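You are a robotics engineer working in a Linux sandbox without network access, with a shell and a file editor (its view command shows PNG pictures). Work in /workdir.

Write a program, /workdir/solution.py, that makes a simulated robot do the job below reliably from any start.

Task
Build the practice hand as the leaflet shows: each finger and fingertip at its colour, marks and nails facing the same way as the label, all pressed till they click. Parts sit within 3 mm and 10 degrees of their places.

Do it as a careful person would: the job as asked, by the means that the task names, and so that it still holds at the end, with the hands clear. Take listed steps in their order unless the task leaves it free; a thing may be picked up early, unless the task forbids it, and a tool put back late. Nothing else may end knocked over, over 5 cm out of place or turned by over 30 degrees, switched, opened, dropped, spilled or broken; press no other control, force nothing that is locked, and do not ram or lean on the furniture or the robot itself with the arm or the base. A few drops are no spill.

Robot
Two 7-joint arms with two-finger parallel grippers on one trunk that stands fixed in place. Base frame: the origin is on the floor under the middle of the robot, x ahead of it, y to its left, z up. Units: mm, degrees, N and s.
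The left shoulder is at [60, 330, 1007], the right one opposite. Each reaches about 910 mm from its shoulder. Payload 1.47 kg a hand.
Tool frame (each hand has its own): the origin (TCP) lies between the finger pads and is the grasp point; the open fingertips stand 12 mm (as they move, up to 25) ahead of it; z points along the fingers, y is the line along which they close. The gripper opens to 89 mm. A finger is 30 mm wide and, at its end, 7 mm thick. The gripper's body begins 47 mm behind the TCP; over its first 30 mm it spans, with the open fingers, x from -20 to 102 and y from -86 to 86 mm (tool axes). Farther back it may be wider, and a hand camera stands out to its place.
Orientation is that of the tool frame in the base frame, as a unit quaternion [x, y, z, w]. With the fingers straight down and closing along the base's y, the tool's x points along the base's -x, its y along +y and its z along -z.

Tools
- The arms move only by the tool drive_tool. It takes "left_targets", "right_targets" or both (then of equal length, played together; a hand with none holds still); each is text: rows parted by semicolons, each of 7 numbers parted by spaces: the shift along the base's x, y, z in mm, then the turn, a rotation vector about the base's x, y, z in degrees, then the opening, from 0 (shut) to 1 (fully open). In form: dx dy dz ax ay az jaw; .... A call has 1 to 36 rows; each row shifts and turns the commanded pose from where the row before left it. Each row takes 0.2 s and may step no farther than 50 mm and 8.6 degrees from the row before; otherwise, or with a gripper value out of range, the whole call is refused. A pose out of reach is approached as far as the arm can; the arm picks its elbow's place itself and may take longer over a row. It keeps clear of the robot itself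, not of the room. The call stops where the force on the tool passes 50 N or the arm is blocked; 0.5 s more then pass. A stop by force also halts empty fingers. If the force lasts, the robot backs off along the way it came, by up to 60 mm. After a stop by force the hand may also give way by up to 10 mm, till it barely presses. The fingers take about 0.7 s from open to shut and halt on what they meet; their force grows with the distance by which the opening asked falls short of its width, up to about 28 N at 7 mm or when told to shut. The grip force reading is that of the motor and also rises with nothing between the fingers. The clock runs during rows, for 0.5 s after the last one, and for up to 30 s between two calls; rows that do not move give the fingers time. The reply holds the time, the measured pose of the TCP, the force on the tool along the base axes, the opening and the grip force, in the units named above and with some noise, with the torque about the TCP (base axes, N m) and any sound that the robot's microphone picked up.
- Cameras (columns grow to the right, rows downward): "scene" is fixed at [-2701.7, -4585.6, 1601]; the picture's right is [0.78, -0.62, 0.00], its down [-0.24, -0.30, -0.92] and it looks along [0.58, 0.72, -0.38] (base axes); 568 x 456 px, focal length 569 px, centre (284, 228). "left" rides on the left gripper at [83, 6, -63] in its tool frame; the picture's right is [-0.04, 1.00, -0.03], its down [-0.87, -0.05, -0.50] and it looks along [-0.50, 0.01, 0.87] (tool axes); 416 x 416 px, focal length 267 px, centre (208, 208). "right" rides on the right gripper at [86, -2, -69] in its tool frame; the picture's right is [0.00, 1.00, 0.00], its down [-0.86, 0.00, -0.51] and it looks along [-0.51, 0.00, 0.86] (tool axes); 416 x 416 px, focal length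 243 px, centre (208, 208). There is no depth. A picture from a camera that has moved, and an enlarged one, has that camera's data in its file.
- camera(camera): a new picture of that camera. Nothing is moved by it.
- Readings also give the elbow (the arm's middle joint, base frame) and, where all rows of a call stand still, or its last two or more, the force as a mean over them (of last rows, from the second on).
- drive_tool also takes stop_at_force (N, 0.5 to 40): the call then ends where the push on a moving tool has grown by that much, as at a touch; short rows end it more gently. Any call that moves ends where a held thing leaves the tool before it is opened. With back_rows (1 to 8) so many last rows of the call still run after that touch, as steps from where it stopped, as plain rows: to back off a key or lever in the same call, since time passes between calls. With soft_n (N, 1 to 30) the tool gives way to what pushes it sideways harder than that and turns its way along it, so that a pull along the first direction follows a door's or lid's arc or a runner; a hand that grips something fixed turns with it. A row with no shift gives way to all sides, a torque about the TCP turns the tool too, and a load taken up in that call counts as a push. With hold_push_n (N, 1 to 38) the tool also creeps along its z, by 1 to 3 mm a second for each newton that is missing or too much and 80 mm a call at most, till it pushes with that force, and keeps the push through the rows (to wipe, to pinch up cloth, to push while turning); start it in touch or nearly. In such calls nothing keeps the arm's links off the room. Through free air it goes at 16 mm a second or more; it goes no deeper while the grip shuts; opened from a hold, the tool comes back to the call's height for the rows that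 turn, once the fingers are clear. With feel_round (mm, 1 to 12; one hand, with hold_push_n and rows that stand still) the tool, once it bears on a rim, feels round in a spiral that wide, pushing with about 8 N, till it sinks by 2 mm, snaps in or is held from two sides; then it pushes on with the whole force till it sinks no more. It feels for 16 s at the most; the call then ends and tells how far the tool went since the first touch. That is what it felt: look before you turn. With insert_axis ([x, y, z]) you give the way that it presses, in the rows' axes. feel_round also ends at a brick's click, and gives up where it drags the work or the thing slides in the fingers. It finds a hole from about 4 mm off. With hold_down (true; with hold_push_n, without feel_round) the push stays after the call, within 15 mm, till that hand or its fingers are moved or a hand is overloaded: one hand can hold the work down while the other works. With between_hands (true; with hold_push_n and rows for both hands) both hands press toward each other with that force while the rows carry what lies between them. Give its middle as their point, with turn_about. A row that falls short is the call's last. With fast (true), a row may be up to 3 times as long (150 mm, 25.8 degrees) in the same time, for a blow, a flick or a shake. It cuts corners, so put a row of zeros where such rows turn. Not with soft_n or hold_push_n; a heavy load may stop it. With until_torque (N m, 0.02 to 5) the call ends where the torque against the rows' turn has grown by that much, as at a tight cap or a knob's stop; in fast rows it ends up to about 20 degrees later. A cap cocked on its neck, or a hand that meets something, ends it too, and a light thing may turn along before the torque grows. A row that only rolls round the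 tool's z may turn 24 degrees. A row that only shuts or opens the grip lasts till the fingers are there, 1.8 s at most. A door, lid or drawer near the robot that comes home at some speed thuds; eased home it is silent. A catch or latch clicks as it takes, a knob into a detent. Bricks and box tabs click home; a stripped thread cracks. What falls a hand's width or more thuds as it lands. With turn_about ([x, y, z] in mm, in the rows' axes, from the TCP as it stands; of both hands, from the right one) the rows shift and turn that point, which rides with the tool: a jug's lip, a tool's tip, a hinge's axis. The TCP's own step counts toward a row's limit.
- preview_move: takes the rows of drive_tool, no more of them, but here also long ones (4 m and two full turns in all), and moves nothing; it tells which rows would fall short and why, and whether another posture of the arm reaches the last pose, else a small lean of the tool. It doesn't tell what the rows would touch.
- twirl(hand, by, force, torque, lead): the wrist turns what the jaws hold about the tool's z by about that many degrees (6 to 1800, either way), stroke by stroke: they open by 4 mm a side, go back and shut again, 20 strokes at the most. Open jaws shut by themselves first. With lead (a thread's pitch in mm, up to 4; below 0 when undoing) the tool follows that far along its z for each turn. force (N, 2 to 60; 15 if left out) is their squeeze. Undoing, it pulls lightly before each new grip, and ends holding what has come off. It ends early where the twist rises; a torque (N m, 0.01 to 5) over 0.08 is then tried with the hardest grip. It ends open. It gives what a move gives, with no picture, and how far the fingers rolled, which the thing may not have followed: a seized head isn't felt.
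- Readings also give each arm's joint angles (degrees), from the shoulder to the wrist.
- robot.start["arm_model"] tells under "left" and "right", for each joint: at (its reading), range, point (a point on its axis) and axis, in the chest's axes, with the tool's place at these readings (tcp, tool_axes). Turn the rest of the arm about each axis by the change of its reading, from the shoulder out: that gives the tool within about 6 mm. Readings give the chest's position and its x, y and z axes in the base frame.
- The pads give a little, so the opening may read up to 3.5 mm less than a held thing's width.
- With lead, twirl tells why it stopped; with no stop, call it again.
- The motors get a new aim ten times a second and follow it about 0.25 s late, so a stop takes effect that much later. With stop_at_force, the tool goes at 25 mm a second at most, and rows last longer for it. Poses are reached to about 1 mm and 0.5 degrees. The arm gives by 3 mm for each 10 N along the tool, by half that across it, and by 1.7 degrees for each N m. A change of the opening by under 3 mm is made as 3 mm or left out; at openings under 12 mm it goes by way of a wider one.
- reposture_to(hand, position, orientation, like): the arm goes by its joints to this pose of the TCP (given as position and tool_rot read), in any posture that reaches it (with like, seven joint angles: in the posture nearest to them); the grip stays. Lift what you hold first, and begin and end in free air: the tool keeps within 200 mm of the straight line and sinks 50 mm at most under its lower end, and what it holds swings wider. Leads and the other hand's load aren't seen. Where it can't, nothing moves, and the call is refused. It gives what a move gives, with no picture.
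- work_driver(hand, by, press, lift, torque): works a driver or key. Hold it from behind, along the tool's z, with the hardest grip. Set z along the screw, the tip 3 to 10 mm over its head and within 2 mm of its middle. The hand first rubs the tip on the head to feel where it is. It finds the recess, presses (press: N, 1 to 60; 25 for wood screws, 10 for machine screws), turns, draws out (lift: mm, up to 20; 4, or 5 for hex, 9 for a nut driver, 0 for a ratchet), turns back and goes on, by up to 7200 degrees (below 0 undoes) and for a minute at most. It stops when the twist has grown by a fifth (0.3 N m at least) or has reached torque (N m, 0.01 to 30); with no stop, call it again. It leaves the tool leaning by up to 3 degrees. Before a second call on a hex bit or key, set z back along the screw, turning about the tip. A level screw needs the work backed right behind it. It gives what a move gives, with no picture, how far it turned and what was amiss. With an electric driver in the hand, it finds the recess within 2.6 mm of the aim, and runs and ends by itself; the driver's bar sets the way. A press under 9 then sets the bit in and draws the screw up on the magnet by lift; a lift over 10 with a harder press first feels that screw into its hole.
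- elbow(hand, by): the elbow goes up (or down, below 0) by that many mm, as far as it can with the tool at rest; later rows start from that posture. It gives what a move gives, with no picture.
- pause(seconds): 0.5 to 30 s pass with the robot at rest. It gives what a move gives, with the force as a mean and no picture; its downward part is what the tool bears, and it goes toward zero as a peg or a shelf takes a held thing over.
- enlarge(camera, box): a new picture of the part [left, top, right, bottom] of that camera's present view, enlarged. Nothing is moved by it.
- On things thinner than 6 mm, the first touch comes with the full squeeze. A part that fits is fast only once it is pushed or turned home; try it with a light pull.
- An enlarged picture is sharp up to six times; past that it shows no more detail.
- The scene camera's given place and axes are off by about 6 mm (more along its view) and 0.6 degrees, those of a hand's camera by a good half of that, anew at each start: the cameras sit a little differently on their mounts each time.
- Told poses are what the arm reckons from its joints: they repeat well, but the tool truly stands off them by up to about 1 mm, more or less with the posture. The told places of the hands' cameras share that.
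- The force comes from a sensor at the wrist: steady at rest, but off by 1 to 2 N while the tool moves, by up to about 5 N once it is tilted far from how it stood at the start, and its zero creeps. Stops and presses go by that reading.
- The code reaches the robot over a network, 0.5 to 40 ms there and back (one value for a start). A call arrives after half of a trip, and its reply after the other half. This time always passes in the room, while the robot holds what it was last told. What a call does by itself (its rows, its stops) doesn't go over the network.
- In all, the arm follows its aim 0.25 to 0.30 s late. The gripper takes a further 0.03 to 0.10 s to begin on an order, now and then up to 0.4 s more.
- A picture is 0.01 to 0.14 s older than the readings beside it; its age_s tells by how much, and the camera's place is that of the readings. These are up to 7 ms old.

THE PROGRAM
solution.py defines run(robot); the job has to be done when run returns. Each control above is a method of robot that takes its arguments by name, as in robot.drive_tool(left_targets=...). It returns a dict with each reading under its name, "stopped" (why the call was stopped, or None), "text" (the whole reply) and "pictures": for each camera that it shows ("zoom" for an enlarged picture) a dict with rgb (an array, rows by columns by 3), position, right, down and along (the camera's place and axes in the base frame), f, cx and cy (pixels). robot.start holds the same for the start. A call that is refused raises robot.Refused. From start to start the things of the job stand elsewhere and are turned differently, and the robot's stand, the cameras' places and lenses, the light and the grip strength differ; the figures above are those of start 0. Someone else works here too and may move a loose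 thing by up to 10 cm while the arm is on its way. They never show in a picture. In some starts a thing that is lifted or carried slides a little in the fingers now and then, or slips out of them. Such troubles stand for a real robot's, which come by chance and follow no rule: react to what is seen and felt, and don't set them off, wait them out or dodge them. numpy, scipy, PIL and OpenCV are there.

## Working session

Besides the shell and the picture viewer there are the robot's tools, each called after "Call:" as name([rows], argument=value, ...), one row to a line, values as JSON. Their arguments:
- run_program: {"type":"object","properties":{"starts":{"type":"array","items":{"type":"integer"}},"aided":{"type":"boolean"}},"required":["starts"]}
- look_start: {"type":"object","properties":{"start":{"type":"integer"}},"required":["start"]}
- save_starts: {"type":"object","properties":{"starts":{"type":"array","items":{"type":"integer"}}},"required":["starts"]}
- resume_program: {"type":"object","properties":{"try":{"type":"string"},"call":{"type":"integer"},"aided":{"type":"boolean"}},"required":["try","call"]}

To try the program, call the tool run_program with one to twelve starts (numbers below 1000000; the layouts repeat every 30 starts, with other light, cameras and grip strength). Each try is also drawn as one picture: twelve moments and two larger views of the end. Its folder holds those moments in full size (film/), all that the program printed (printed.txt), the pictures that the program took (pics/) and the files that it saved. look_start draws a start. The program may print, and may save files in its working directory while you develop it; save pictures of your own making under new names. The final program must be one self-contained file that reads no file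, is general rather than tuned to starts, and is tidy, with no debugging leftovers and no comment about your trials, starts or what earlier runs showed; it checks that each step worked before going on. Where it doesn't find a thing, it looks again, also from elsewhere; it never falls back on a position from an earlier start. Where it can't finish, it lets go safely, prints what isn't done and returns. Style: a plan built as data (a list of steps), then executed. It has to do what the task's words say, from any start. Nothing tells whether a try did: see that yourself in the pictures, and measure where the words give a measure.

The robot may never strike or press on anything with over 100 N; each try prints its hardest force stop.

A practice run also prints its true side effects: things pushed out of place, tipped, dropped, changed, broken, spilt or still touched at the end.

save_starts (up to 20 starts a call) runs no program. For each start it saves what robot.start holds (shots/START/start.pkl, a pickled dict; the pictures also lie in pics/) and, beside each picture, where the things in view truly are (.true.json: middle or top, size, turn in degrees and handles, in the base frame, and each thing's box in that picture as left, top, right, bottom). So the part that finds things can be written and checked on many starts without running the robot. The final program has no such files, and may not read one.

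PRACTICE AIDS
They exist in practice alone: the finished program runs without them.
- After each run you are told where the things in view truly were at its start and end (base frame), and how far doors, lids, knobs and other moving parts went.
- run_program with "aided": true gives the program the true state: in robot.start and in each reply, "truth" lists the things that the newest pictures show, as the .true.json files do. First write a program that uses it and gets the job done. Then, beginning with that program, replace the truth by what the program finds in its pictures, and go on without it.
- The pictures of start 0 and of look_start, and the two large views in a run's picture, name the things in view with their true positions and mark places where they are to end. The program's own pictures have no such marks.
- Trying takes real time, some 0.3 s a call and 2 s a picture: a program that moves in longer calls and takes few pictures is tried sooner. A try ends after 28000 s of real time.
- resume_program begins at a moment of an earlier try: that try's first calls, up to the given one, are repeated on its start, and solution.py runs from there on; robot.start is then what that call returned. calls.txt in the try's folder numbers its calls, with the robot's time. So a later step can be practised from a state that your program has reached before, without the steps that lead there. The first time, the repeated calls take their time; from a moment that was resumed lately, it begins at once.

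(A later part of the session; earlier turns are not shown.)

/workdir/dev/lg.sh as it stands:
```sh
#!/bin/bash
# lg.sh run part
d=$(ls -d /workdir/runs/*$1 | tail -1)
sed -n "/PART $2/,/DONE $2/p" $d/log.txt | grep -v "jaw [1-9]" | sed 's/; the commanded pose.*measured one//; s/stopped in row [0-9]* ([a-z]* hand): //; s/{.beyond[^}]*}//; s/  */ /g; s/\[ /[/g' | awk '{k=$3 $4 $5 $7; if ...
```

```bash
cd /workdir; cat src/h_scene.py src/c_things.py; cat dev/wrap.py
```

```text
# ---------------------------------------------------------------- what is where

FOUND, CONFIRMED = 0.4, 0.3
CLUTTER_STEP, CLUTTER_TOP = 5, 280


def cells(points):
    """Row and column of each point in the zone's maps of square millimetres."""
    at = np.clip(points[..., :2] - ZONE[0] + 0.5, 0, ZONE[1] - ZONE[0] - 1).astype(int)
    return at[..., 0], at[..., 1]


def disc(radius):
    return (norm(lattice(*[range(-int(radius), int(radius) + 1)] * 2)) <= radius).reshape(-1, 2 * int(radius) + 1).astype(np.uint8)


def heights_of(triangles, floor):
    """A map of the zone with the height of whatever is uppermost."""
    heights, tops = np.full((ZONE[1] - ZONE[0]).astype(int), floor, np.float32), triangles[..., 2].max(1)
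    corners = np.rint(16 * (triangles[..., :2] - ZONE[0])[..., ::-1]).astype(np.int32, order='C')
    for k in np.argsort(tops):
        cv2.fillConvexPoly(heights, corners[k], max(float(tops[k]), floor), shift=4)
    return heights


class Scene:
    """The table, the known things on it, and the height of all else that stands there."""

    def __init__(self, table):
        self.table, self.things = table, kit()
        self.grid = zone_grid(CLUTTER_STEP, 0)
        self.clutter = np.full(self.grid.shape[:2], CLUTTER_TOP, np.float32)
        self.bare = np.zeros(self.grid.shape[:2])
        self.inland = self.held = None

    def known(self, but=()):
        return [thing for thing in self.things.values() if thing.pose is not None and thing not in (*but, self.held)]

    def whole(self, thing):
        """This thing and all that it is fitted to, as one."""
        if not thing.fitted:
            return thing
        stand = self.things['stand']
        return replace(stand, shape=Shape([(material, place(invert(stand.pose) @ part.pose, triangles))
                                           for part in self.members(stand) for material, triangles in part.shape.patches]))

    def members(self, thing):
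        return [other for other in self.things.values() if other.fitted] if thing.kind == 'stand' else [thing]

    def put(self, thing, T):
        self.things[thing.name].pose = T
        for part in self.members(thing)[1:]:
            part.pose = part.home

    def ground(self, points):
        """The height of the table, a board or the stand's foot under these points."""
        height = np.full(points.shape[:-1], self.table)
        for thing in self.known():
            if thing.kind == 'board':
                local = (points - thing.pose[:3, 3]) @ thing.pose[:3, :2]
                height[np.all(abs(local) < thing.shape.high[:2], -1)] = self.table + BOARD_THICKNESS
            elif thing.kind == 'stand':
                height[norm((points - thing.pose[:3, 3])[..., :2]) < FOOT_RADIUS - 2] = self.table + FOOT_HEIGHT
        return height

    def at_hand(self, points, near=None):
        """Whether these points lie over the part of the table that the arms reach, and near that point if one is given."""
        return (self.inland[cells(points)] > -25) & (reach_to(points) < 840) & (near is None or norm(points - near) < 170)

    def gap(self, thing, poses):
        points = place(poses, thing.hull)
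        return (points[..., 2] - (self.table if thing.flat else self.ground(points))).min(-1)

    def depths(self, view, things):
        layers = [render(view, thing.shape, thing.pose)[1] + 5 * (thing.kind == 'board')
                  for thing in things if view.glimpses(thing.middle, thing.shape.radius)]
        return np.min(layers + [np.full(view.size[::-1], NOTHING)], 0)

    def cover(self, view, but):
        """For each pixel, how deep the nearest of the gripper's fingers and the other things lies."""
        hand = render(view, boxes_shape(finger_boxes(view.opening)), view.tool)[1]
        others = self.known(but) + ([] if self.held in but else view.load)
        return np.minimum(cv2.erode(hand, disc(view.f / 160)), self.depths(view, others))

    def covers(self, thing, views):
        return [self.cover(view, self.members(thing)) for view in views]

    def settle(self, thing, T, views, covers, leeway=None, frame=np.eye(3), trust=0):
        """The best pose near T, and its score. The more T is trusted, the better a farther or turned pose has to be."""
        leeway = leeway or ((12, 12, 1, 0.1, 0.1, 10) if thing.flat else (8, 8, 2, 15, 15, 20))
        wide = 3 + thing.shape.radius / 18
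        narrow = (wide / 3, 1.2, 0.7)
        fits = [fit(thing.shape, T, views, covers, leeway, frame, reaches) for reaches in (narrow, (wide, wide, wide / 2, *narrow))]
        if thing.round or not trust:
            turned = fits[1][0] @ spun(range(30, 360, 30) if thing.round else [180])
            rivals = sorted(turned, key=lambda T: -agreement(thing, T, views, covers))[:max(1, 6 // max(len(views), 1)**2)]
            fits += [fit(thing.shape, rival, views, covers, leeway, frame, (wide / 2, *narrow)) for rival in rivals]
        scores = np.array([(agreement(thing, T, views, covers) + support) / 2 for T, support in fits])
        best = np.argmax(scores - trust * np.minimum(np.arange(len(fits)), 2))
        return fits[best][0], scores[best]

    def search(self, thing, views, near=None):
        """The likeliest pose of a resting thing in these views, anywhere or near a point, and its score."""
        solids = [other for other in self.known(self.members(thing)) if not other.flat]
        covers = self.covers(thing, views)
        free = [cover * (self.depths(view, solids) >= NOTHING) for view, cover in zip(views, covers)]

        def worth(poses):
            total, most = evidence(thing.shape, poses, views, free)
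            return total / (most + 1.5 * thing.shape.radius**2) - 0.3 * np.log1p((self.gap(thing, poses) / 15)**2)

        poses, found = guesses(thing, views, free, self, near), [(None, -1)]
        poses = climb(thing, poses, worth) if len(poses) else poses
        while len(poses) and len(found) < 5 and (len(found) == 1 or worth(poses[:1])[0] > 0.1):
            middles = point(poses, thing.shape.middle)
            showing = [k for k, view in enumerate(views) if view.glimpses(middles[0], thing.shape.radius)]
            found.append(self.settle(thing, poses[0], [views[k] for k in showing], [covers[k] for k in showing]))
            poses = poses[norm(place(poses, thing.hull) - place(poses[0], thing.hull)).mean(1) > 0.3 * thing.shape.radius]
        return max(found, key=lambda pair: pair[1])

    def accept(self, thing, T, score, least):
        if score > least:
            self.put(thing, T)
            outline = cv2.dilate(heights_of(place(T, thing.shape.corners), 0), disc(12))
            self.clutter[outline[::CLUTTER_STEP, ::CLUTTER_STEP] > 0] = 0
        return score > least

    def find(self, thing, views, near=None):
        """Notes where these views show the thing, and tells whether they do."""
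        return self.accept(thing, *self.search(thing, views, near), CONFIRMED if thing.flat else FOUND)

    def confirm(self, thing, views, least=CONFIRMED):
        """Refines the thing's pose, and tells whether it is still about where it was."""
        return self.accept(thing, *self.settle(thing, thing.pose, views, self.covers(thing, views), trust=0.015), least)

    def refine(self, base, views):
        """Refines the pose of a base that has not moved: first as a part of the whole, and then by itself."""
        whole = self.whole(base)
        self.put(whole, fit(whole.shape, self.things[whole.name].pose, views, self.covers(whole, views), (3, 3, 1, 0.3, 0.3, 3),
                            reaches=(2.5, 1.5, 0.9, 0.6))[0])
        if not base.flat:
            base.pose = fit(base.shape, base.pose, views[:1], self.covers(base, views[:1]), (0.6, 0.6, 0.4, 0.5, 0.5, 1.5),
                            reaches=(1.5, 0.9, 0.6), slip=1e-4)[0]

    def take_in(self, views):
        """Finds the table's edge, the big things and the clutter in the first, wide views."""
        for view in views:
            self.carve(view)
        self.find_table_edge()
        for name in 'rack', 'stand':
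            self.find(self.things[name], views)
        if self.find(self.things['palm'], views):
            self.find(self.things['palm board'], views, self.things['palm'].middle)
        for view in views:
            self.carve(view)

    def note_clutter(self, centre):
        here = norm((self.grid - centre)[..., :2]) < 15
        self.clutter[here] = np.maximum(self.clutter[here], 30)

    def carve(self, view):
        """Clears the clutter map wherever the view looks through to the table or to a known thing."""
        pixels = lattice(*map(range, view.size)).reshape(*view.size, 2).swapaxes(0, 1)
        depth = (view.on_level(pixels, self.table) - view.eye) @ view.camera[:3, 2]
        hand = self.cover(view, self.known()) < NOTHING
        bare = cv2.blur(view.share[..., MATERIALS.index('table')], window(view, self.table, 7).shape) > 150
        plain = bare & ~hand
        for thing in self.known():
            face, near = render(view, thing.shape, thing.pose)
            front = (face >= 0) & (near < depth)
            plain[front], bare[front], depth[front] = True, False, near[front]
        plain = cv2.morphologyEx(plain.astype(np.uint8), cv2.MORPH_CLOSE, window(view, self.table, 7))
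        depth = np.where((plain > 0) & ~hand, depth, 0).astype(np.float32)
        for height in range(0, CLUTTER_TOP, 8):
            points = self.grid + (self.table + height) * UP
            ahead = (points - view.eye) @ view.camera[:3, 2]
            clear = (ahead > 20) & (sample(depth, view.project(points)) > ahead - 8)
            self.clutter[clear] = np.minimum(self.clutter[clear], height)
        self.bare += sample(np.where(bare, 1, plain - 1.0).astype(np.float32) * ~hand, view.project(self.grid + self.table * UP))

    def find_table_edge(self):
        """Notes, for each place in the zone, how far it lies behind the table's front edge."""
        votes, best = np.sign(self.bare).ravel(), []
        for direction in heading(np.arange(-40.0, 41)):
            along = self.grid.reshape(-1, 3) @ direction
            order = np.argsort(-along)
            behind = np.cumsum(np.where(votes > 0, 1, 0.4 * votes)[order])
            best.append((behind.max(), along[order][behind.argmax()], direction))
        _, edge, direction = max(best, key=lambda entry: entry[0])
        self.inland = (zone_grid(1, 0) @ direction - edge).astype(np.float32)
        self.clutter[self.grid @ direction < edge + 12] = 0

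    def relief(self, but=()):
        """A map of the height of everything on the table, but for those things."""
        things = self.known(but)
        triangles = [place(thing.pose, thing.shape.corners) for thing in things]
        triangles += [place(thing.pose, PALM_POST.corners) for thing in things if thing.name == 'palm board']
        heights = heights_of(np.concatenate(triangles), self.table)
        clutter = cv2.morphologyEx(cv2.medianBlur(self.clutter, 3), cv2.MORPH_CLOSE, disc(2.5))
        clutter = cv2.resize(clutter, heights.shape[::-1], interpolation=cv2.INTER_NEAREST)
        return np.maximum(heights, self.table + clutter, dtype=np.float32)


# ---------------------------------------------------------------- the kit

FINGER_LENGTH = {'red': 34, 'yellow': 50, 'teal': 59, 'purple': 54, 'pink': 39}
SOCKETS = {'red': (-67, 0, 68), 'yellow': (-34.5, 0, 112), 'teal': (-11.5, 0, 112),
           'purple': (11.5, 0, 112), 'pink': (34.5, 0, 112)}
RACK_HOLES = [(x, 40, 19) for x in range(-100, 101, 50)]
BOARD_THICKNESS = 6
FOOT_RADIUS, FOOT_HEIGHT = 62, 18
PALM_POST = Shape(block('grey', (-29, -6, 0), (29, 6, 18)))
UPRIGHT = np.eye(3)[None]
ON_ITS_SIDE = turn(90 * EX) @ turn(np.arange(0, 360, 15)[:, None] * UP)


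def finger_shape(colour):
    length = FINGER_LENGTH[colour]
    heights, radii = length * np.array([0, 0.37, 0.5, 0.58, 0.66, 1]), (9.05, 8.55, 9, 7.9, 8.7, 8)
    mark = sheet([arc(z, np.interp(z, heights, radii) + 0.15, 47) for z in (2.1, 14)])
    return Shape(solid('cream', list(map(circle, heights, radii))) + [(colour, mark)]
                 + peg(colour, 4.2, 2.95, 0, -12, 1) + peg(colour, 3.25, 1.9, length, length + 8.9, 0.65))


def tip_shape(colour):
    nail = [np.vstack([arc(z, 8.6, half_angle), arc(z, 7.6, half_angle)[::-1]])
            for z, half_angle in ((3.3, 32), (8.5, 62), (18, 64), (26.2, 54), (32.1, 31), (35, 8))]
    return Shape(solid('cream', list(map(circle, (0, 15.2, 20.2, 23.5), (8, 8, 6.65, 3.1))))
                 + [(colour, tube(nail)), ('hole', lid(rectangle(0, 3.6, 2.3)[::-1]))])


def palm_shape():
    body = ((0, 27.9, 18.8), (18, 27.3, 19), (28, 28.7, 18.3), (45, 36.6, 17.5), (62, 43.1, 16.2),
            (80, 46.1, 15), (100, 47.2, 13.3), (112, 46.8, 12))
    ball = ((26, 8, 6.7, -20.6), (40, 20, 14, -39.3), (52, 23.3, 13.3, -53.9), (68, 16.5, 11.1, -63.6))
    return Shape(solid('cream', [oval(z, half_x, half_y, half_y) for z, half_x, half_y in body])
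                 + solid('cream', [oval(z, half_x, half_y, half_y, x) for z, half_x, half_y, x in ball])
                 + [('hole', lid(rectangle(z, 4.7, 3.2, x))) for x, _, z in SOCKETS.values()]
                 + [('hole', lid(rectangle(0, 12.2, 7.2)[::-1]))])


def stand_shape():
    foot = (0, FOOT_RADIUS), (FOOT_HEIGHT - 3.5, FOOT_RADIUS), (FOOT_HEIGHT, FOOT_RADIUS - 3.8)
    return Shape(solid('black', [circle(z, radius, 48) for z, radius in foot])
                 + solid('grey', [oval(z, 29, 20, 18) for z in (FOOT_HEIGHT, 23)]) + peg('grey', 11.8, 6.7, 23, 46, 0.9)
                 + [('white', lid(rectangle(FOOT_HEIGHT + 0.2, 32.3, 8.3, 0, -36.1)))])


def rack_shape():
    """The pink board, with its bar of holes for the fingers and its pins for the fingertips."""
    return Shape(solid('board', [oval(z, 135, 85, 12) for z in (0, BOARD_THICKNESS)])
                 + solid('grey', [oval(z, 118, 12.3, 2, 0, 40) for z in (BOARD_THICKNESS, 19)])
                 + [face for x in range(-90, 91, 45) for face in peg('grey', 2.8, 1.8, BOARD_THICKNESS, 13, 0.3, x, -40)]
                 + [('hole', lid(rectangle(z, 5, 3.45, x, y))) for x, y, z in RACK_HOLES])


def palm_board_shape():
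    return Shape(solid('grey', [oval(z, 90, 60, 12) for z in (0, BOARD_THICKNESS)]))


@dataclass(eq=False)
class Thing:
    """Something on the table. A part belongs at its seat on its base, and goes that deep in.

    The signs tell where to look for it: (material, width of a square, least share of that square)."""
    name: str
    kind: str
    shape: Shape
    signs: list
    rests: np.ndarray
    base: 'Thing' = None
    seat: tuple = None
    depth: float = 0
    pose: np.ndarray = None
    fitted: bool = False

    def __post_init__(self):
        corners = self.shape.corners.reshape(-1, 3)
        self.hull = corners[np.unique((corners @ lattice(*[range(-2, 3)] * 3).T).argmax(0))]
        self.flat, self.round = self.base is None, self.kind in ('finger', 'tip')

    @property
    def middle(self):
        return point(self.pose, self.shape.middle)

    @property
    def upright(self):
        return self.pose[2, 2] > 0.93

    @property
    def lying(self):
        return self.round and not self.upright

    @property
    def home(self):
        return self.base.pose @ pose(self.seat)


def kit():
    """All known things by name, in the order in which they are best looked for."""
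    stand = Thing('stand', 'stand', stand_shape(), [('white', 8, 0.6), ('black', 45, 0.5)], UPRIGHT, fitted=True)
    palm = Thing('palm', 'palm', palm_shape(), [('cream', 16, 0.85)], turn([0 * EX, 93 * EX, -93 * EX]), stand, (0, 0, 24), 22)
    things = [Thing('rack', 'board', rack_shape(), [('board', 30, 0.9)], UPRIGHT), stand, palm,
              Thing('palm board', 'board', palm_board_shape(), [('grey', 25, 0.8)], UPRIGHT)]
    rests = np.concatenate([ON_ITS_SIDE, UPRIGHT.repeat(12, 0)])
    fingers = [Thing(f'{colour} finger', 'finger', finger_shape(colour), [(colour, 2, 0.4), ('cream', 22, 0.08)], rests,
                     palm, SOCKETS[colour], 12) for colour in COLOURS]
    tips = [Thing(f'{colour} tip', 'tip', tip_shape(colour), finger.signs, rests, finger, (0, 0, FINGER_LENGTH[colour]), 9)
            for colour, finger in zip(COLOURS, fingers)]
    return {thing.name: thing for thing in things + fingers + tips}


# ================= DEV WRAPPER
import pickle, time, traceback, os, resource
_print=print; _seen=set()
def print(*a,**k):
    if 'file' in k or str(a) not in _seen: _print(*a,**k)
    if 'file' not in k: _seen.add(str(a))
np.set_printoptions(precision=1,suppress=True,linewidth=200)
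Arms.force=lambda s,side: np.array(s.reading[side+'_wrist_force'])
_L=open('log.txt','w'); _TR=open('trace.txt','w'); _B=[None]; _N=[0,0]
def log(*a): print('%5.0f c%d'%(_B[0].arms.reading['t'],_N[1]),*a,file=_L,flush=True)
def _p(T): return 'None' if T is None else '%s z%s yaw%.0f'%(T[:3,3],(T[:3,2]*100).round().astype(int),bearing(T[:3,0]))
def _d(A,B): D=invert(A)@B; return 'd%s r%s'%(D[:3,3],rotvec(D[:3,:3]))
def _wrap(cls,name,after=None,before=None):
    f=getattr(cls,name)
    def g(self,*a,**k):
        b=before(self,*a,**k) if before else None
        r=f(self,*a,**k)
        if after: after(self,r,b,*a,**k)
        return r
    g.__name__=name; setattr(cls,name,g)
class _Count:
    def __init__(s,r): s.r=r; s.start=r.start; s.Refused=r.Refused
    def __getattr__(s,n):
        def g(**k):
            try: r=getattr(s.r,n)(**k)
            except s.Refused as e: log('   REFUSED',n,str(e)[:200],np.round(k.get('like',0))); raise
            _N[1]+=1
            h=[l for l in r['text'].splitlines() if 'heard' in l or 'reach' in l]
            if h: log('   !',str(h)[:200])
            if n in('drive_tool','reposture_to'):
                sd='left' if 'left_targets' in k or k.get('hand')=='left' else 'right'
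                print(_N[1],n[:5],sd,r[sd+'_position'],np.round(r[sd+'_joint angles']).astype(int),r[sd+'_wrist_force'],r[sd+'_opening'],file=_TR,flush=True)
            if n=='reposture_to' and _N[1]>8: log('   REPOSTURE',np.round(k['like']).astype(int),'got',np.round(r[sd+'_joint angles']).astype(int),r[sd+'_position'],r['stopped'] or '')
            if n=='enlarge': _T.clear(); _T.update({t['name']:t for t in (r.get('truth') or []) if isinstance(t,dict) and 'name' in t})
            if n=='drive_tool' and r['stopped'] and k.get('stop_at_force')!=3.5: log('   STOP',k.get('stop_at_force'),r['stopped'][:150])
            return r
        return g
_T={}
_TN={'rack':'pink parts board','stand':'practice hand stand','palm':'plastic palm','red finger':'plastic thumb','yellow finger':'plastic index finger','teal finger':'plastic long finger','purple finger':'plastic ring finger','pink finger':'plastic little finger',**{c+' tip':c+' fingertip' for c in COLOURS}}
def _err(th,T):
    t=_T.get(_TN.get(th.name))
    try: return '' if t is None or T is None or th.kind=='stand' else 'err%s'%(point(T,th.shape.middle)-t['centre']).round().astype(int)
    except Exception: return ''
def _init(self,r,b,robot): _B[0]=self; self.arms.robot=_Count(robot)
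_wrap(Explorer,'__init__',_init)
def _state():
    B=_B[0]; S=B.scene
    return dict(table=S.table,things={n:(t.pose,t.fitted) for n,t in S.things.items()},held=S.held and S.held.name,hold=B.hold and (B.hold.side,B.hold.grip.pose,B.hold.grip.width),
        clutter=S.clutter.astype(np.int16),inland=(S.inland[0,0],S.inland[100,0],S.inland[0,100]),white=B.white,correction=B.arms.correction,mount=B.arms.mount,busy=B.busy,call=_N[1],jaw=B.arms.jaw,
        lens={s:(v.f,v.centre) for s,v in B.arms.lens.items()})
def _pic(self,v,b,*a):
    _N[0]+=1; v.n=_N[0]
    d=dict(side=v.side,tool=v.tool,opening=v.opening,pic=dict(rgb=v.rgb,f=v.f,cx=v.centre[0]+.5,cy=v.centre[1]+.5,position=v.told[:3,3],along=v.told[:3,2],right=v.told[:3,0]))
    d['truth']=dict(_T)
    if _B[0].scene: d['state']=_state()
    pickle.dump(d,open('v%03d.pkl'%v.n,'wb'))
_wrap(Arms,'picture',_pic)
_wrap(Scene,'accept',lambda s,r,b,th,T,q,l: log('  see v%d'%_N[0],th.name,'%.2f'%q,'' if r else 'REJECTED',_d(b,T) if b is not None and T is not None else _p(T),_err(th,T)),lambda s,th,T,q,l: th.pose)
_wrap(Scene,'settle',lambda s,r,b,th,T,*a,**k: th is s.held and log('  inhand v%d %.2f'%(_N[0],r[1]),_d(T,r[0]),_err(th,r[0])))
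_wrap(Scene,'refine',lambda s,r,b,base,v: log('  refine',base.name,_d(b,base.pose)),lambda s,base,v: base.pose)
def _lean(T): return 'lean %.0f'%norm(lean_and_yaw(T)[0])
_wrap(Route,'first_grip',lambda s,r,b,*a: log(' grip',r[0],'w%.0f'%r[1].width,_lean(s.stops[0]@r[1].pose),'twist %.0f'%twist(r[0],s.stops[0]@r[1].pose),'padend',point(r[1].pose,25*UP),'total %.1f'%(s.take[0]+s.onward).min()))
_wrap(Route,'next_stop',lambda s,r,b,side,g,*a: log(' next',r[0],_p(r[1]),_lean(r[1]@g.pose),'twist %.0f'%twist(side,r[1]@g.pose),'cam','low' if (r[1]@g.pose)[2,0]<0 else 'high'))
_wrap(Builder,'feel_down',lambda s,r,b,side,T,**k: log('  feel',None if r is None else round(r,1),k,'off',(s.arms.tool(side)-T)[:3,3],'F',s.arms.force(side)))
_wrap(Arms,'set_jaw',lambda s,r,b,side,o: log('  jaw %.0f -> %.1f'%(o,r),'F',s.force(side)))
_wrap(Arms,'drive',lambda s,r,b,side,*a,**k: ('hold_push_n' in k or r and 'stop_at_force' not in k) and log('  push',k.get('hold_push_n'),r or '','moved',(s.tool(side)-b)[:3,3],'%.1fdeg'%apart(b,s.tool(side))[1],'F',s.force(side),'op',s.opening(side)),lambda s,side,*a,**k: s.tool(side))
_wrap(Explorer,'hunt',None,lambda s,th,c: log(' HUNT',th.name,c))
_wrap(Builder,'fit_part',lambda s,r,b,n: log('DONE',n),lambda s,n: (log('PART',n),pickle.dump(_state(),open('s_%s.pkl'%n.replace(' ','_'),'wb'))))
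_wrap(Builder,'push',lambda s,r,b,k: log(' PUSHED',k.thing.name,k.by,r))
_wrap(Setback,'__init__',lambda s,r,b,m: log('SETBACK',m))
_run=run
def run(robot):
    t=time.time()
    try: _run(robot)
    except Exception: print(traceback.format_exc()[-900:])
    print('real %.0fs cpu %.0fs %.0fMB'%(time.time()-t,time.process_time(),resource.getrusage(0).ru_maxrss/1e3))
```

```bash
cd /workdir; cat src/a_geom.py
```

```text
"""Builds the practice hand: palm on the stand, then the fingers, then the fingertips.

Lengths are in mm, angles in degrees, forces in N. Poses are 4 x 4 matrices.
Every part has its own frame: z runs up along it, and its mark or nail faces -y.
"""
from contextlib import suppress
from copy import copy
from dataclasses import dataclass, replace
from functools import cache
from itertools import combinations, islice, product

import cv2
import numpy as np
from scipy import ndimage
from scipy.optimize import least_squares
from scipy.spatial.transform import Rotation

cv2.setNumThreads(1)
RANDOM = np.random.default_rng(0)


# ---------------------------------------------------------------- geometry

EX, EY, UP = np.eye(3)
TOOL_DOWN = np.diag([1.0, -1.0, -1.0])


def norm(v):
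    return np.linalg.norm(v, axis=-1)


def unit(v):
    v = np.asarray(v, float)
    return v / (norm(v)[..., None] + 1e-12)


def heading(degrees):
    a = np.radians(degrees)
    return np.stack([np.cos(a), np.sin(a), np.zeros_like(a)], -1)


def bearing(v):
    return np.degrees(np.arctan2(v[..., 1], v[..., 0]))


def turn(rotvec):
    """The rotation matrix of a rotation vector given in degrees."""
    return Rotation.from_rotvec(np.asarray(rotvec, float), degrees=True).as_matrix()


def rotvec(R):
    return Rotation.from_matrix(R).as_rotvec(degrees=True)


def axes(z, x):
    """The frame whose z is given and whose x lies as near to the given one as it can."""
    z = unit(z)
    x = unit(x - z * np.sum(z * x, -1, keepdims=True))
    z = np.broadcast_to(z, x.shape)
    return np.stack([x, np.cross(z, x), z], -1)


def pose(p=(0, 0, 0), R=np.eye(3)):
    p, R = np.asarray(p, float), np.asarray(R, float)
    T = np.zeros(np.broadcast_shapes(p.shape[:-1], R.shape[:-2]) + (4, 4))
    T[..., :3, :3], T[..., :3, 3], T[..., 3, 3] = R, p, 1
    return T


def spun(degrees, p=(0, 0, 0)):
    """Poses that are turned about z alone."""
    return pose(p, turn(np.asarray(degrees, float)[..., None] * UP))


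def invert(T):
    R = np.swapaxes(T[..., :3, :3], -1, -2)
    return pose(-(R @ T[..., :3, 3:])[..., 0], R)


def place(T, points):
    """Points (n, 3) of a frame, carried by its pose or poses."""
    return np.asarray(points, float) @ np.swapaxes(T[..., :3, :3], -1, -2) + T[..., None, :3, 3]


def point(T, p):
    return place(T, [p])[..., 0, :]


def shifted(T, by):
    return pose(T[..., :3, 3] + by, T[..., :3, :3])


def apart(A, B):
    """Distance and angle between two poses."""
    return norm(A[:3, 3] - B[:3, 3]), norm(rotvec(A[:3, :3].T @ B[:3, :3]))


def halfway(A, B):
    return pose((A + B)[:3, 3] / 2, A[:3, :3] @ turn(rotvec(A[:3, :3].T @ B[:3, :3]) / 2))


def lattice(*ranges):
    return np.stack(np.meshgrid(*ranges, indexing='ij'), -1).reshape(-1, len(ranges)).astype(float)


# ---------------------------------------------------------------- the arms

SIDES = ('left', 'right')
OTHER = {'left': 'right', 'right': 'left'}
SHOULDER = {'left': np.array([60.0, 330, 1007]), 'right': np.array([60.0, -330, 1007])}
MIRROR = {'left': np.array([-1, 1, -1, 1, -1, 1, -1]), 'right': np.ones(7)}
UPPER_ARM, UPPER_BEND = np.hypot(52.5, 293), np.arctan2(52.5, 293)
FOREARM, FORE_BEND = np.hypot(77.5, 342.5), np.arctan2(77.5, 342.5)
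STRAIGHT_ELBOW = np.degrees(UPPER_BEND + FORE_BEND)
TOOL_LENGTH, WRIST_OFFSET = 247, 76
JOINT_AXES, JOINT_ZEROS = (UP, EY, UP, EY, -UP, EY, -UP), (0, 0, 0, 180, 0, 0, 0)
LINKS = (0, 0, 0), (0, 0, 0), (52.5, 0, 293), (77.5, 0, 0), (0, 0, -342.5), (WRIST_OFFSET, 0, 0), (0, 0, -TOOL_LENGTH)
FULL_OPENING = 89


def tool_poses(side, joints):
    T = pose(SHOULDER[side])
    for axis, link, angles in zip(JOINT_AXES, LINKS, (joints * MIRROR[side] - JOINT_ZEROS).T):
        T = T @ pose(R=turn(angles[:, None] * axis)) @ pose(link)
    return T @ pose(R=TOOL_DOWN)


def wrist_tipping(joints):
    """Whether the wrist is nearly straight or bent back, so that it may flip as the tool turns."""
    return (joints[..., 5] < 20) | (abs(joints[..., 4]) > 100)


@dataclass
class Posture:
    """Elbow-up postures for a stack of tool poses."""
    joints: np.ndarray
    spare: np.ndarray
    twist: np.ndarray
    wrist: np.ndarray
    forearm: np.ndarray

    def ease(self):
        """How far each posture is from a stretched arm, a folded one or the last joint's end; below 0 is out."""
        return np.min([self.spare - 2, 2 * (160 - abs(self.twist)), 3 * (160 - self.joints[:, 3])], 0)


def posture(side, T):
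    T = T.reshape(-1, 4, 4)
    x, z = T[:, :3, 0], T[:, :3, 2]
    flange = T[:, :3, 3] - TOOL_LENGTH * z - SHOULDER[side]
    fore = unit(flange * [1, 1, 0]) - 0.3 * UP
    for _ in range(6):
        outward = unit(fore - z * np.sum(fore * z, 1)[:, None])
        wrist = flange - WRIST_OFFSET * outward
        span = np.clip(norm(wrist), 120, UPPER_ARM + FOREARM - 0.01)
        lean = np.arctan2(norm(wrist[:, :2]), wrist[:, 2])
        upper = lean - UPPER_BEND - np.arccos((UPPER_ARM**2 + span**2 - FOREARM**2) / (2 * UPPER_ARM * span))
        lower = lean + FORE_BEND + np.arccos((FOREARM**2 + span**2 - UPPER_ARM**2) / (2 * FOREARM * span))
        radial = unit(wrist * [1, 1, 0])
        fore = radial * np.sin(lower)[:, None] + UP * np.cos(lower)[:, None]

    def angle(a, b, about):
        return np.arctan2(np.sum(np.cross(a, b) * about, 1), np.sum(a * b, 1))

    joints = np.stack([np.arctan2(wrist[:, 1], wrist[:, 0]), upper, 0 * upper, lower - upper,
                       angle(np.cross(UP, radial), np.cross(outward, z), fore),
                       np.arccos(np.clip(np.sum(fore * z, 1), -1, 1)), angle(outward, x, z)], 1)
    return Posture(np.degrees(joints) * MIRROR[side], UPPER_ARM + FOREARM - norm(wrist), twist(side, T),
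                   wrist + SHOULDER[side], fore)


def lean_and_yaw(T):
    """A tool's turn as a yaw about the vertical, followed by a lean from pointing straight down."""
    axis = np.cross(-UP, T[..., :3, 2])
    lean = unit(axis) * np.degrees(np.arctan2(norm(axis), -T[..., 2, 2]))[..., None]
    return lean, bearing((turn(-lean) @ T[..., :3, :3])[..., 0])


def twist(side, T):
    """The tool's yaw against the arm that reaches out to it."""
    return (lean_and_yaw(T)[1] - bearing(T[..., :3, 3] - SHOULDER[side]) + 180) % 360 - 180


def glide(side, A, B, step):
    """Tool poses along the straight line from A to B, rolling the way that the last joint allows."""
    ends = np.array([A, B])
    lean, yaw = lean_and_yaw(ends)[0], twist(side, ends) + bearing(ends[:, :3, 3] - SHOULDER[side])
    ends = np.column_stack([ends[:, :3, 3], lean, yaw])
    change = ends[1] - ends[0]
    count = np.ceil(max(1, norm(change[:3]) / step, (norm(change[3:6]) + abs(change[6])) / 8.2))
    way = ends[0] + np.arange(1, count + 1)[:, None] / count * change
    return within_reach(side, pose(way[:, :3], turn(way[:, 3:6]) @ turn(way[:, 6:] * UP) @ TOOL_DOWN))


def reach_to(points):
    """How far out from the nearer shoulder these points lie."""
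    return np.min([norm((points - shoulder)[..., :2]) for shoulder in SHOULDER.values()], 0)


def within_reach(side, T):
    """These tool poses, drawn in toward the shoulder where the arm falls short of them."""
    for _ in range(12):
        lack = np.maximum(2 - posture(side, T).spare, 0).reshape(*T.shape[:-2], 1)
        if lack.max() < 0.05:
            break
        T = shifted(T, lack * unit((SHOULDER[side] - T[..., :3, 3]) * [1, 1, 0]))
    return T


def drawn_in(side, T):
    """An easy pose near this one: higher, nearer the shoulder, and with the tool straight down."""
    out = (T[:3, 3] - SHOULDER[side]) * [1, 1, 0]
    yaw = bearing(out) + np.clip(twist(side, T), -140, 140)
    return pose(T[:3, 3] + unit(out) * (np.clip(norm(out), 450, 620) - norm(out)) + 40 * UP, turn(yaw * UP) @ TOOL_DOWN)
```

```bash
cd /workdir; dev/lg.sh 035_start75 "red finger" | head -90
```

```text
474 c186 PART red finger
503 c195 see v49 pink finger 0.62 d[0.4 -0. -0. ] r[-0. 0.3 -1. ] err[0 1 -1]
503 c195 HUNT red finger [778.3 -83.1 774.6]
516 c201 see v52 red finger 0.73 d[-0.3 0.1 0.1] r[0.1 -0.4 -3.3] err[0 0 0]
532 c204 feel None off [-0.1 0.6 0.3] F [0.4 -0.2 0. ]
541 c207 HUNT stand [652.1 139. 788.4]
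543 c209 REPOSTURE [33 32 0 81 0 67 14] got [34 32 -1 81 1 67 13] [577.8, 10.7, 920.3] 
568 c216 see v55 stand 0.72 d[-1. 0.6 0.3] r[-0. 0.3 1.2] 
568 c216 PUSHED stand [-8.2 22.6 0. ] [-2. 9.4 0.3]
585 c219 feel None off [0.7 0.5 0.1] F [0.6 0.1 0.2]
593 c222 HUNT stand [650.9 139.1 788.7]
602 c225 REPOSTURE [26 -35 -19 104 -19 105 8] got [24 -34 -18 104 -18 105 7] [348.3, 407.3, 1221.1] 
604 c226 REPOSTURE [-18 -3 0 88 0 94 -18] got [-16 -3 -2 88 0 94 -18] [487.1, 471.6, 1158.5] 
622 c232 see v58 stand 0.72 d[-1.3 -0. 0.1] r[-0. 0.1 -0.5] 
622 c232 PUSHED stand [-7.7 9.2 0. ] [-0.6 0.7 0.1]
639 c235 feel None off [0.6 -0.4 -0.3] F [0.8 -0.3 0.1]
648 c238 HUNT stand [648.8 140.2 788.8]
656 c241 REPOSTURE [13 -27 -17 105 -13 98 -2] got [12 -27 -17 105 -13 98 -2] [383.4, 427.2, 1187.9] 
658 c242 REPOSTURE [-19 -3 0 88 0 95 -18] got [-15 -2 -3 88 0 95 -18] [486.8, 473.9, 1159.8] 
676 c248 see v61 stand 0.73 d[-1.9 -0.6 -0.1] r[0. 0. -0.6] 
676 c248 PUSHED stand [-7.7 9.2 0. ] [-1.3 1.5 -0.1]
694 c251 feel None off [0.4 0.1 0. ] F [0.5 0.1 -0.1]
702 c254 HUNT stand [649.7 140.8 788.7]
709 c256 REPOSTURE [13 -27 -17 105 -13 98 -1] got [12 -27 -17 105 -13 98 -2] [383.8, 426.6, 1187.1] 
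711 c257 REPOSTURE [-18 -3 0 88 0 94 -18] got [-17 -2 -1 88 0 95 -18] [487.4, 472.5, 1159.0] 
728 c263 see v64 stand 0.72 d[-0.9 0.4 0.1] r[-0. -0. 0.] 
728 c263 PUSHED stand [-5.1 6.1 0. ] [-0.4 -0. 0.1]
728 c263 SETBACK there was no room to take it
731 c264 grip right w17 lean 20 twist 35 padend [0.8 -1.1 23.6] total 32.7
745 c267 see v65 red finger 0.75 d[-0.1 -0. 0.3] r[0.3 0.3 0.7] err[0 0 0]
754 c270 feel -2.5 off [-0.1 -0.4 -2.5] F [0.2 -0.2 0.7]
757 c272 jaw 0 -> 17.5 F [0.7 -0.6 0.1]
757 c273 inhand v66 0.56 d[-0.5 -0.2 -0.3] r[0.1 0.1 0.2] err[0 1 -1]
761 c275 next spot [647.7 -313.4 774.4] z[-50 87 0] yaw-150 lean 20 twist 117 cam high
766 c277 inhand v67 0.70 d[0. -0.2 -0.2] r[0. 0.1 -2. ] err[0 0 -1]
770 c278 feel 0.0 off [-0.1 0.2 0. ] F [0.7 0. 0.7]
773 c280 grip right w17 lean 31 twist 113 padend [-1.5 3.2 18.5] total 18.4
778 c282 see v68 red finger 0.69 d[0.4 0.7 -0.5] r[0.6 0.1 -4.6] err[1 -1 0]
778 c282 grip left w17 lean 39 twist -13 padend [-1.7 2.2 13.3] total 25.2
786 c284 REPOSTURE [13 -27 -17 105 -13 98 -2] got [12 -26 -16 104 -13 99 -2] [384.5, 425.7, 1189.1] 
787 c285 REPOSTURE [-18 -3 0 88 0 95 -18] got [-17 -3 -2 88 0 94 -18] [486.7, 472.6, 1160.6] 
798 c288 see v69 red finger 0.80 d[0.4 0.2 1.1] r[-0.3 -0.3 -0.9] err[0 0 0]
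798 c288 grip left w17 lean 38 twist -13 padend [-1.7 2.1 13.3] total 25.1
807 c291 feel -2.9 off [-0. -0.7 -2.9] F [0. 0.1 -0.8]
810 c293 jaw 0 -> 16.7 F [0.1 0.1 -1.3]
810 c294 inhand v70 0.67 d[-0.1 -0. -0. ] r[0.3 -0.1 -4.3] err[-1 0 0]
814 c296 next palm [618.1 152. 901.8] z[0 0 100] yaw-21 lean 52 twist 129 cam low
822 c298 see v71 stand 0.60 d[0.4 0.5 -0.3] r[-0. -0. -0.2] 
824 c300 inhand v72 0.62 d[0. -0.1 -0. ] r[0.1 0.1 0.4] err[-1 0 -1]
824 c300 refine palm d[0.9 -0.5 -0.1] r[-0. -0.3 -0.3]
829 c302 feel 9.8 off [0.3 -0.3 9.8] F [0.7 0.4 -1.7]
832 c303 push 6 moved [0.1 0.2 -10.2] 1.5deg F [0.4 0. 5.8] op 16.7
835 c304 push 3 moved [0. 0. 0.] 0.1deg F [1.4 -0.2 4.3] op 16.7
847 c310 see v74 red finger 0.61 d[0.4 -0.1 -0.1] r[-0.2 -0.2 -1. ] err[-1 0 -1]
847 c310 grip left w17 lean 0 twist 145 padend [-6.9 4. 9.9] total 3.8
854 c312 see v75 red finger 0.57 d[0.4 0.1 0.2] r[0.2 -0.3 -3.2] err[-1 0 -1]
862 c315 feel None off [-0.1 0.3 -0.7] F [-0.4 -0.3 0.4]
864 c317 jaw 0 -> 17.5 F [0.1 -0.4 2. ]
864 c318 inhand v76 0.28 d[0.3 -0.1 0.1] r[-0.4 0.3 2. ] err[-1 0 -1]
868 c320 next home [712.1 116. 857. ] z[0 -1 100] yaw159 lean 1 twist -35 cam low
876 c322 see v77 stand 0.45 d[-0.2 -0.1 0.1] r[-0.1 -0. 0.2] 
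881 c324 inhand v78 0.16 d[-3.4 1.9 -4.9] r[16.5 1.3 148.3] err[-3 1 3]
881 c324 refine palm d[-1.7 0.3 -0.5] r[0.2 1.2 -0.1]
887 c326 feel 5.5 off [0.4 -0.3 5.5] F [-0.2 0.3 0.5]
890 c327 push 16 moved [-1. 1.8 -7.5] 0.7deg F [-2.2 1.9 16.2] op 17.1
893 c328 push 25 moved [0.1 0.1 -0.5] 0.2deg F [-2. 0.4 24.4] op 17.1
896 c329 push 32 moved [0.7 -0.3 -0.7] 0.3deg F [-1.1 0.2 31.8] op 17.1
899 c330 push 38 moved [1.5 -0.2 -7.1] 0.5deg F [-0.8 0.3 37.6] op 17.1
902 c331 push 3 moved [-3.4 0.4 0.3] 0.9deg F [-0.5 0. 3.3] op 17.1
906 c333 SETBACK it did not click
908 c334 grip left w17 lean 1 twist 12 padend [-7.7 -2.1 22.9] total 3.9
911 c336 see v79 red finger 0.15 REJECTED d[0.8 0.2 -0.8] r[0.5 1.4 5.1] err[-3 2 6]
911 c336 HUNT red finger [712.4 116. 873.5]
924 c342 see v82 red finger 0.07 REJECTED d[-5.9 2.5 -2. ] r[14.7 12.7 51.8] err[-1 1 4]
924 c342 see v82 red finger 0.38 REJECTED d[44.5 -9.3 -59.9] r[-31.1 -11.8 120.4] err[-33 23 -56]
924 c343 REPOSTURE [1 32 35 58 -17 98 -140] got [1 32 34 58 -17 98 -140] [606.9, 118.5, 1080.6] 
927 c344 REPOSTURE [22 30 0 47 0 103 -140] got [21 30 2 47 -1 103 -139] [600.5, 108.4, 1140.1] 
940 c350 see v85 red finger 0.16 REJECTED d[-4.5 3.1 -5.7] r[10.1 6.9 -26.7] err[2 1 1]
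940 c350 see v85 red finger 0.42 d[35.6 -129.5 -80.9] r[20.6 -101. -44.5] err[25 125 -93]
940 c350 grip left w17 lean 9 twist -34 padend [-2.5 -3. 16.3] total 28.9
948 c352 see v86 red finger -0.25 REJECTED d[-1.2 -2. -3.1] r[-9.5 3. -0.6] err[22 127 -92]
948 c352 HUNT red finger [738.7 239.3 774.4]
962 c358 see v89 red finger -0.41 REJECTED d[0.3 -0.7 0.5] r[-2.6 -1.4 4.8] err[25 125 -93]
962 c358 see v89 red finger 0.41 d[-162.6 213.4 125.3] r[138.9 60.2 16.9] err[-67 -137 -85]
962 c358 grip left w17 lean 20 twist -36 padend [1.1 0.3 19.6] total 32.9
972 c360 see v90 red finger -0.35 REJECTED d[1. -0.2 -0.7] r[0.3 -2.9 -2.1] err[-67 -138 -85]
972 c360 HUNT red finger [647.3 -23. 781.5]
986 c366 see v93 red finger -0.44 REJECTED d[-1.2 -0.1 0.3] r[-0.6 2.3 1. ] err[-67 -137 -86]
986 c366 see v93 red finger 0.31 REJECTED d[-45.2 218.1 220.1] r[22.6 -51.2 110.3] err[56 139 -93]
986 c367 REPOSTURE [55 36 -25 75 8 73 145] got [55 36 -24 75 8 73 145] [569.2, -34.2, 934.7] 
```

```bash
cd /workdir; export OMP_NUM_THREADS=1; cat dev/sv.py; python3 dev/sv.py 035_start75 74-85 raw; ls runs/035_start75 | grep -v pkl
```

```text
exec(open('/workdir/dev/lib.py').read())
a=sys.argv[2:]; over='raw' not in a; big='big' in a
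ns=[]
for x in a:
    if x[0].isdigit():
        p=x.split('-'); ns+=range(int(p[0]),int(p[-1])+1)
sheet_of(sys.argv[1],ns,min(len(ns),2 if big else 4),2 if big else 1,over)
calls.txt
film
film.png
log.txt
pics
printed.txt
solution.py
trace.txt
```

View /workdir/pics/m.png

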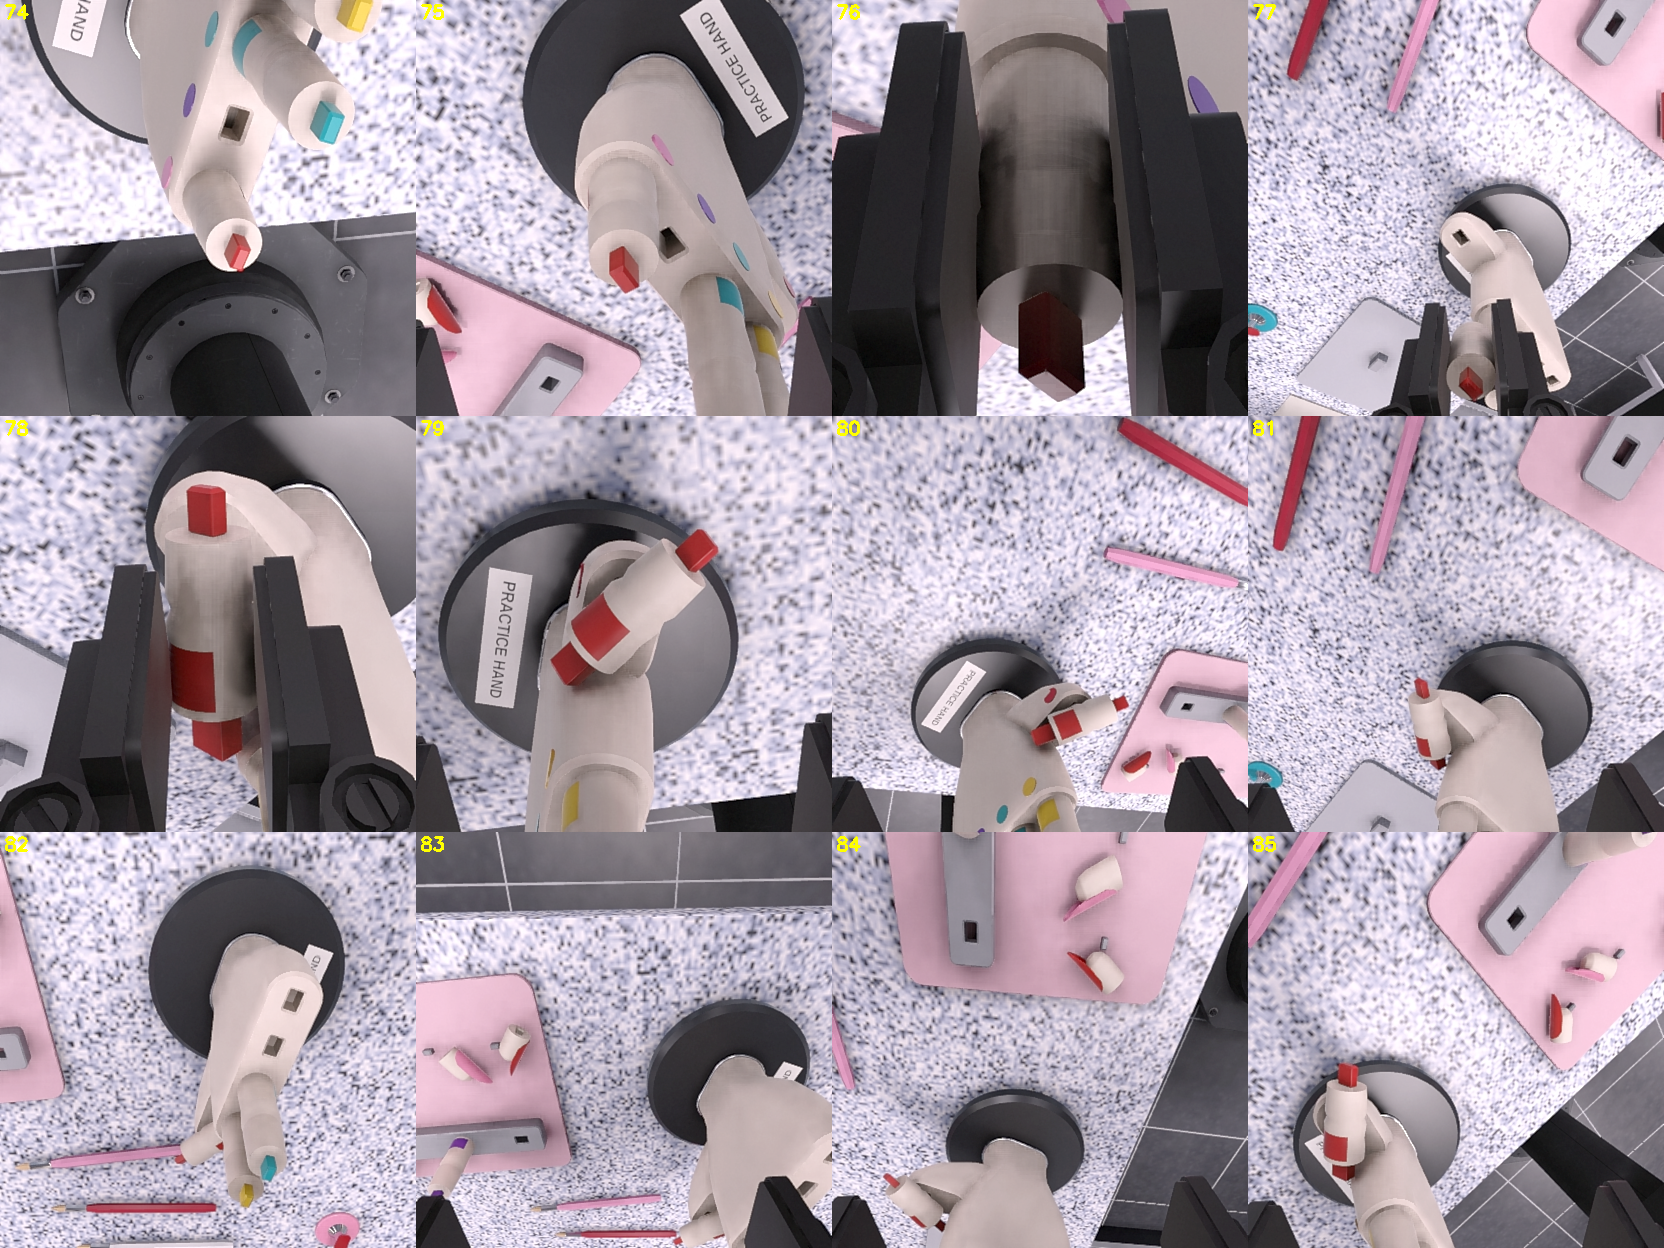

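```bash
cd /workdir; awk '$1>=315 && $1<=327' runs/035_start75/trace.txt; grep -n "^32[0-6]\|^ *32[0-6]" runs/035_start75/calls.txt | cut -c1-1500; sed -n 1,40p runs/035_start75/log.txt | grep -i "push\|stand" | cut -c1-200
```

```text
315 drive left [613.6, 159.0, 935.9] [  3  23  17  93  -7  64 146] [-0.4, -0.3, 0.4] 32.3
316 drive left [613.6, 159.0, 936.9] [  3  23  17  93  -7  65 146] [-0.3, -0.3, 0.5] 32.3
317 drive left [613.7, 158.8, 937.0] [  3  23  17  93  -7  65 146] [0.1, -0.4, 2.0] 17.5
319 drive left [613.2, 159.2, 951.4] [  3  22  17  91  -6  67 146] [-0.2, 0.0, 0.4] 17.5
320 drive left [613.2, 159.1, 976.7] [  4  22  17  88  -6  71 146] [-0.1, 0.0, 0.2] 17.5
321 drive left [710.4, 111.0, 965.0] [  9  59  33  32 -28  94 -27] [0.2, -0.1, 0.3] 17.5
323 drive left [717.7, 109.0, 918.3] [  5  60  38  40 -32  88 -24] [0.1, 0.2, 0.5] 17.1
325 drive left [717.3, 109.8, 910.1] [  3  58  39  46 -32  84 -23] [2.2, -0.3, 0.5] 17.1
326 drive left [717.8, 109.2, 898.8] [  2  57  39  49 -32  81 -23] [-0.2, 0.3, 0.5] 17.1
327 drive left [716.8, 111.0, 891.3] [  0  56  39  53 -32  78 -22] [-2.2, 1.9, 16.2] 17.1
320:320 868.1 s drive_tool
321:321 876.2 s drive_tool
322:322 876.2 s enlarge
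323:323 881.2 s drive_tool
324:324 881.2 s enlarge
325:325 883.4 s drive_tool
326:326 886.6 s drive_tool
   49 c24   see v8 stand 0.74  [695.5 114.8 766.3] z[  0   0 100] yaw165 
  145 c42  HUNT stand [659.4 127.6 789.3]
  157 c48   see v17 stand 0.58  d[ 4.9 -0.   0. ] r[-0.  -0.  -5.2] 
  157 c48  PUSHED stand [-41.3  15.    0. ] [-40.7  14.   -0. ]
  157 c48  HUNT stand [654.7 128.8 789.3]
  172 c56   see v20 stand 0.55  d[ 0.  -0.3  0.1] r[-0. -0. -0.] 
```

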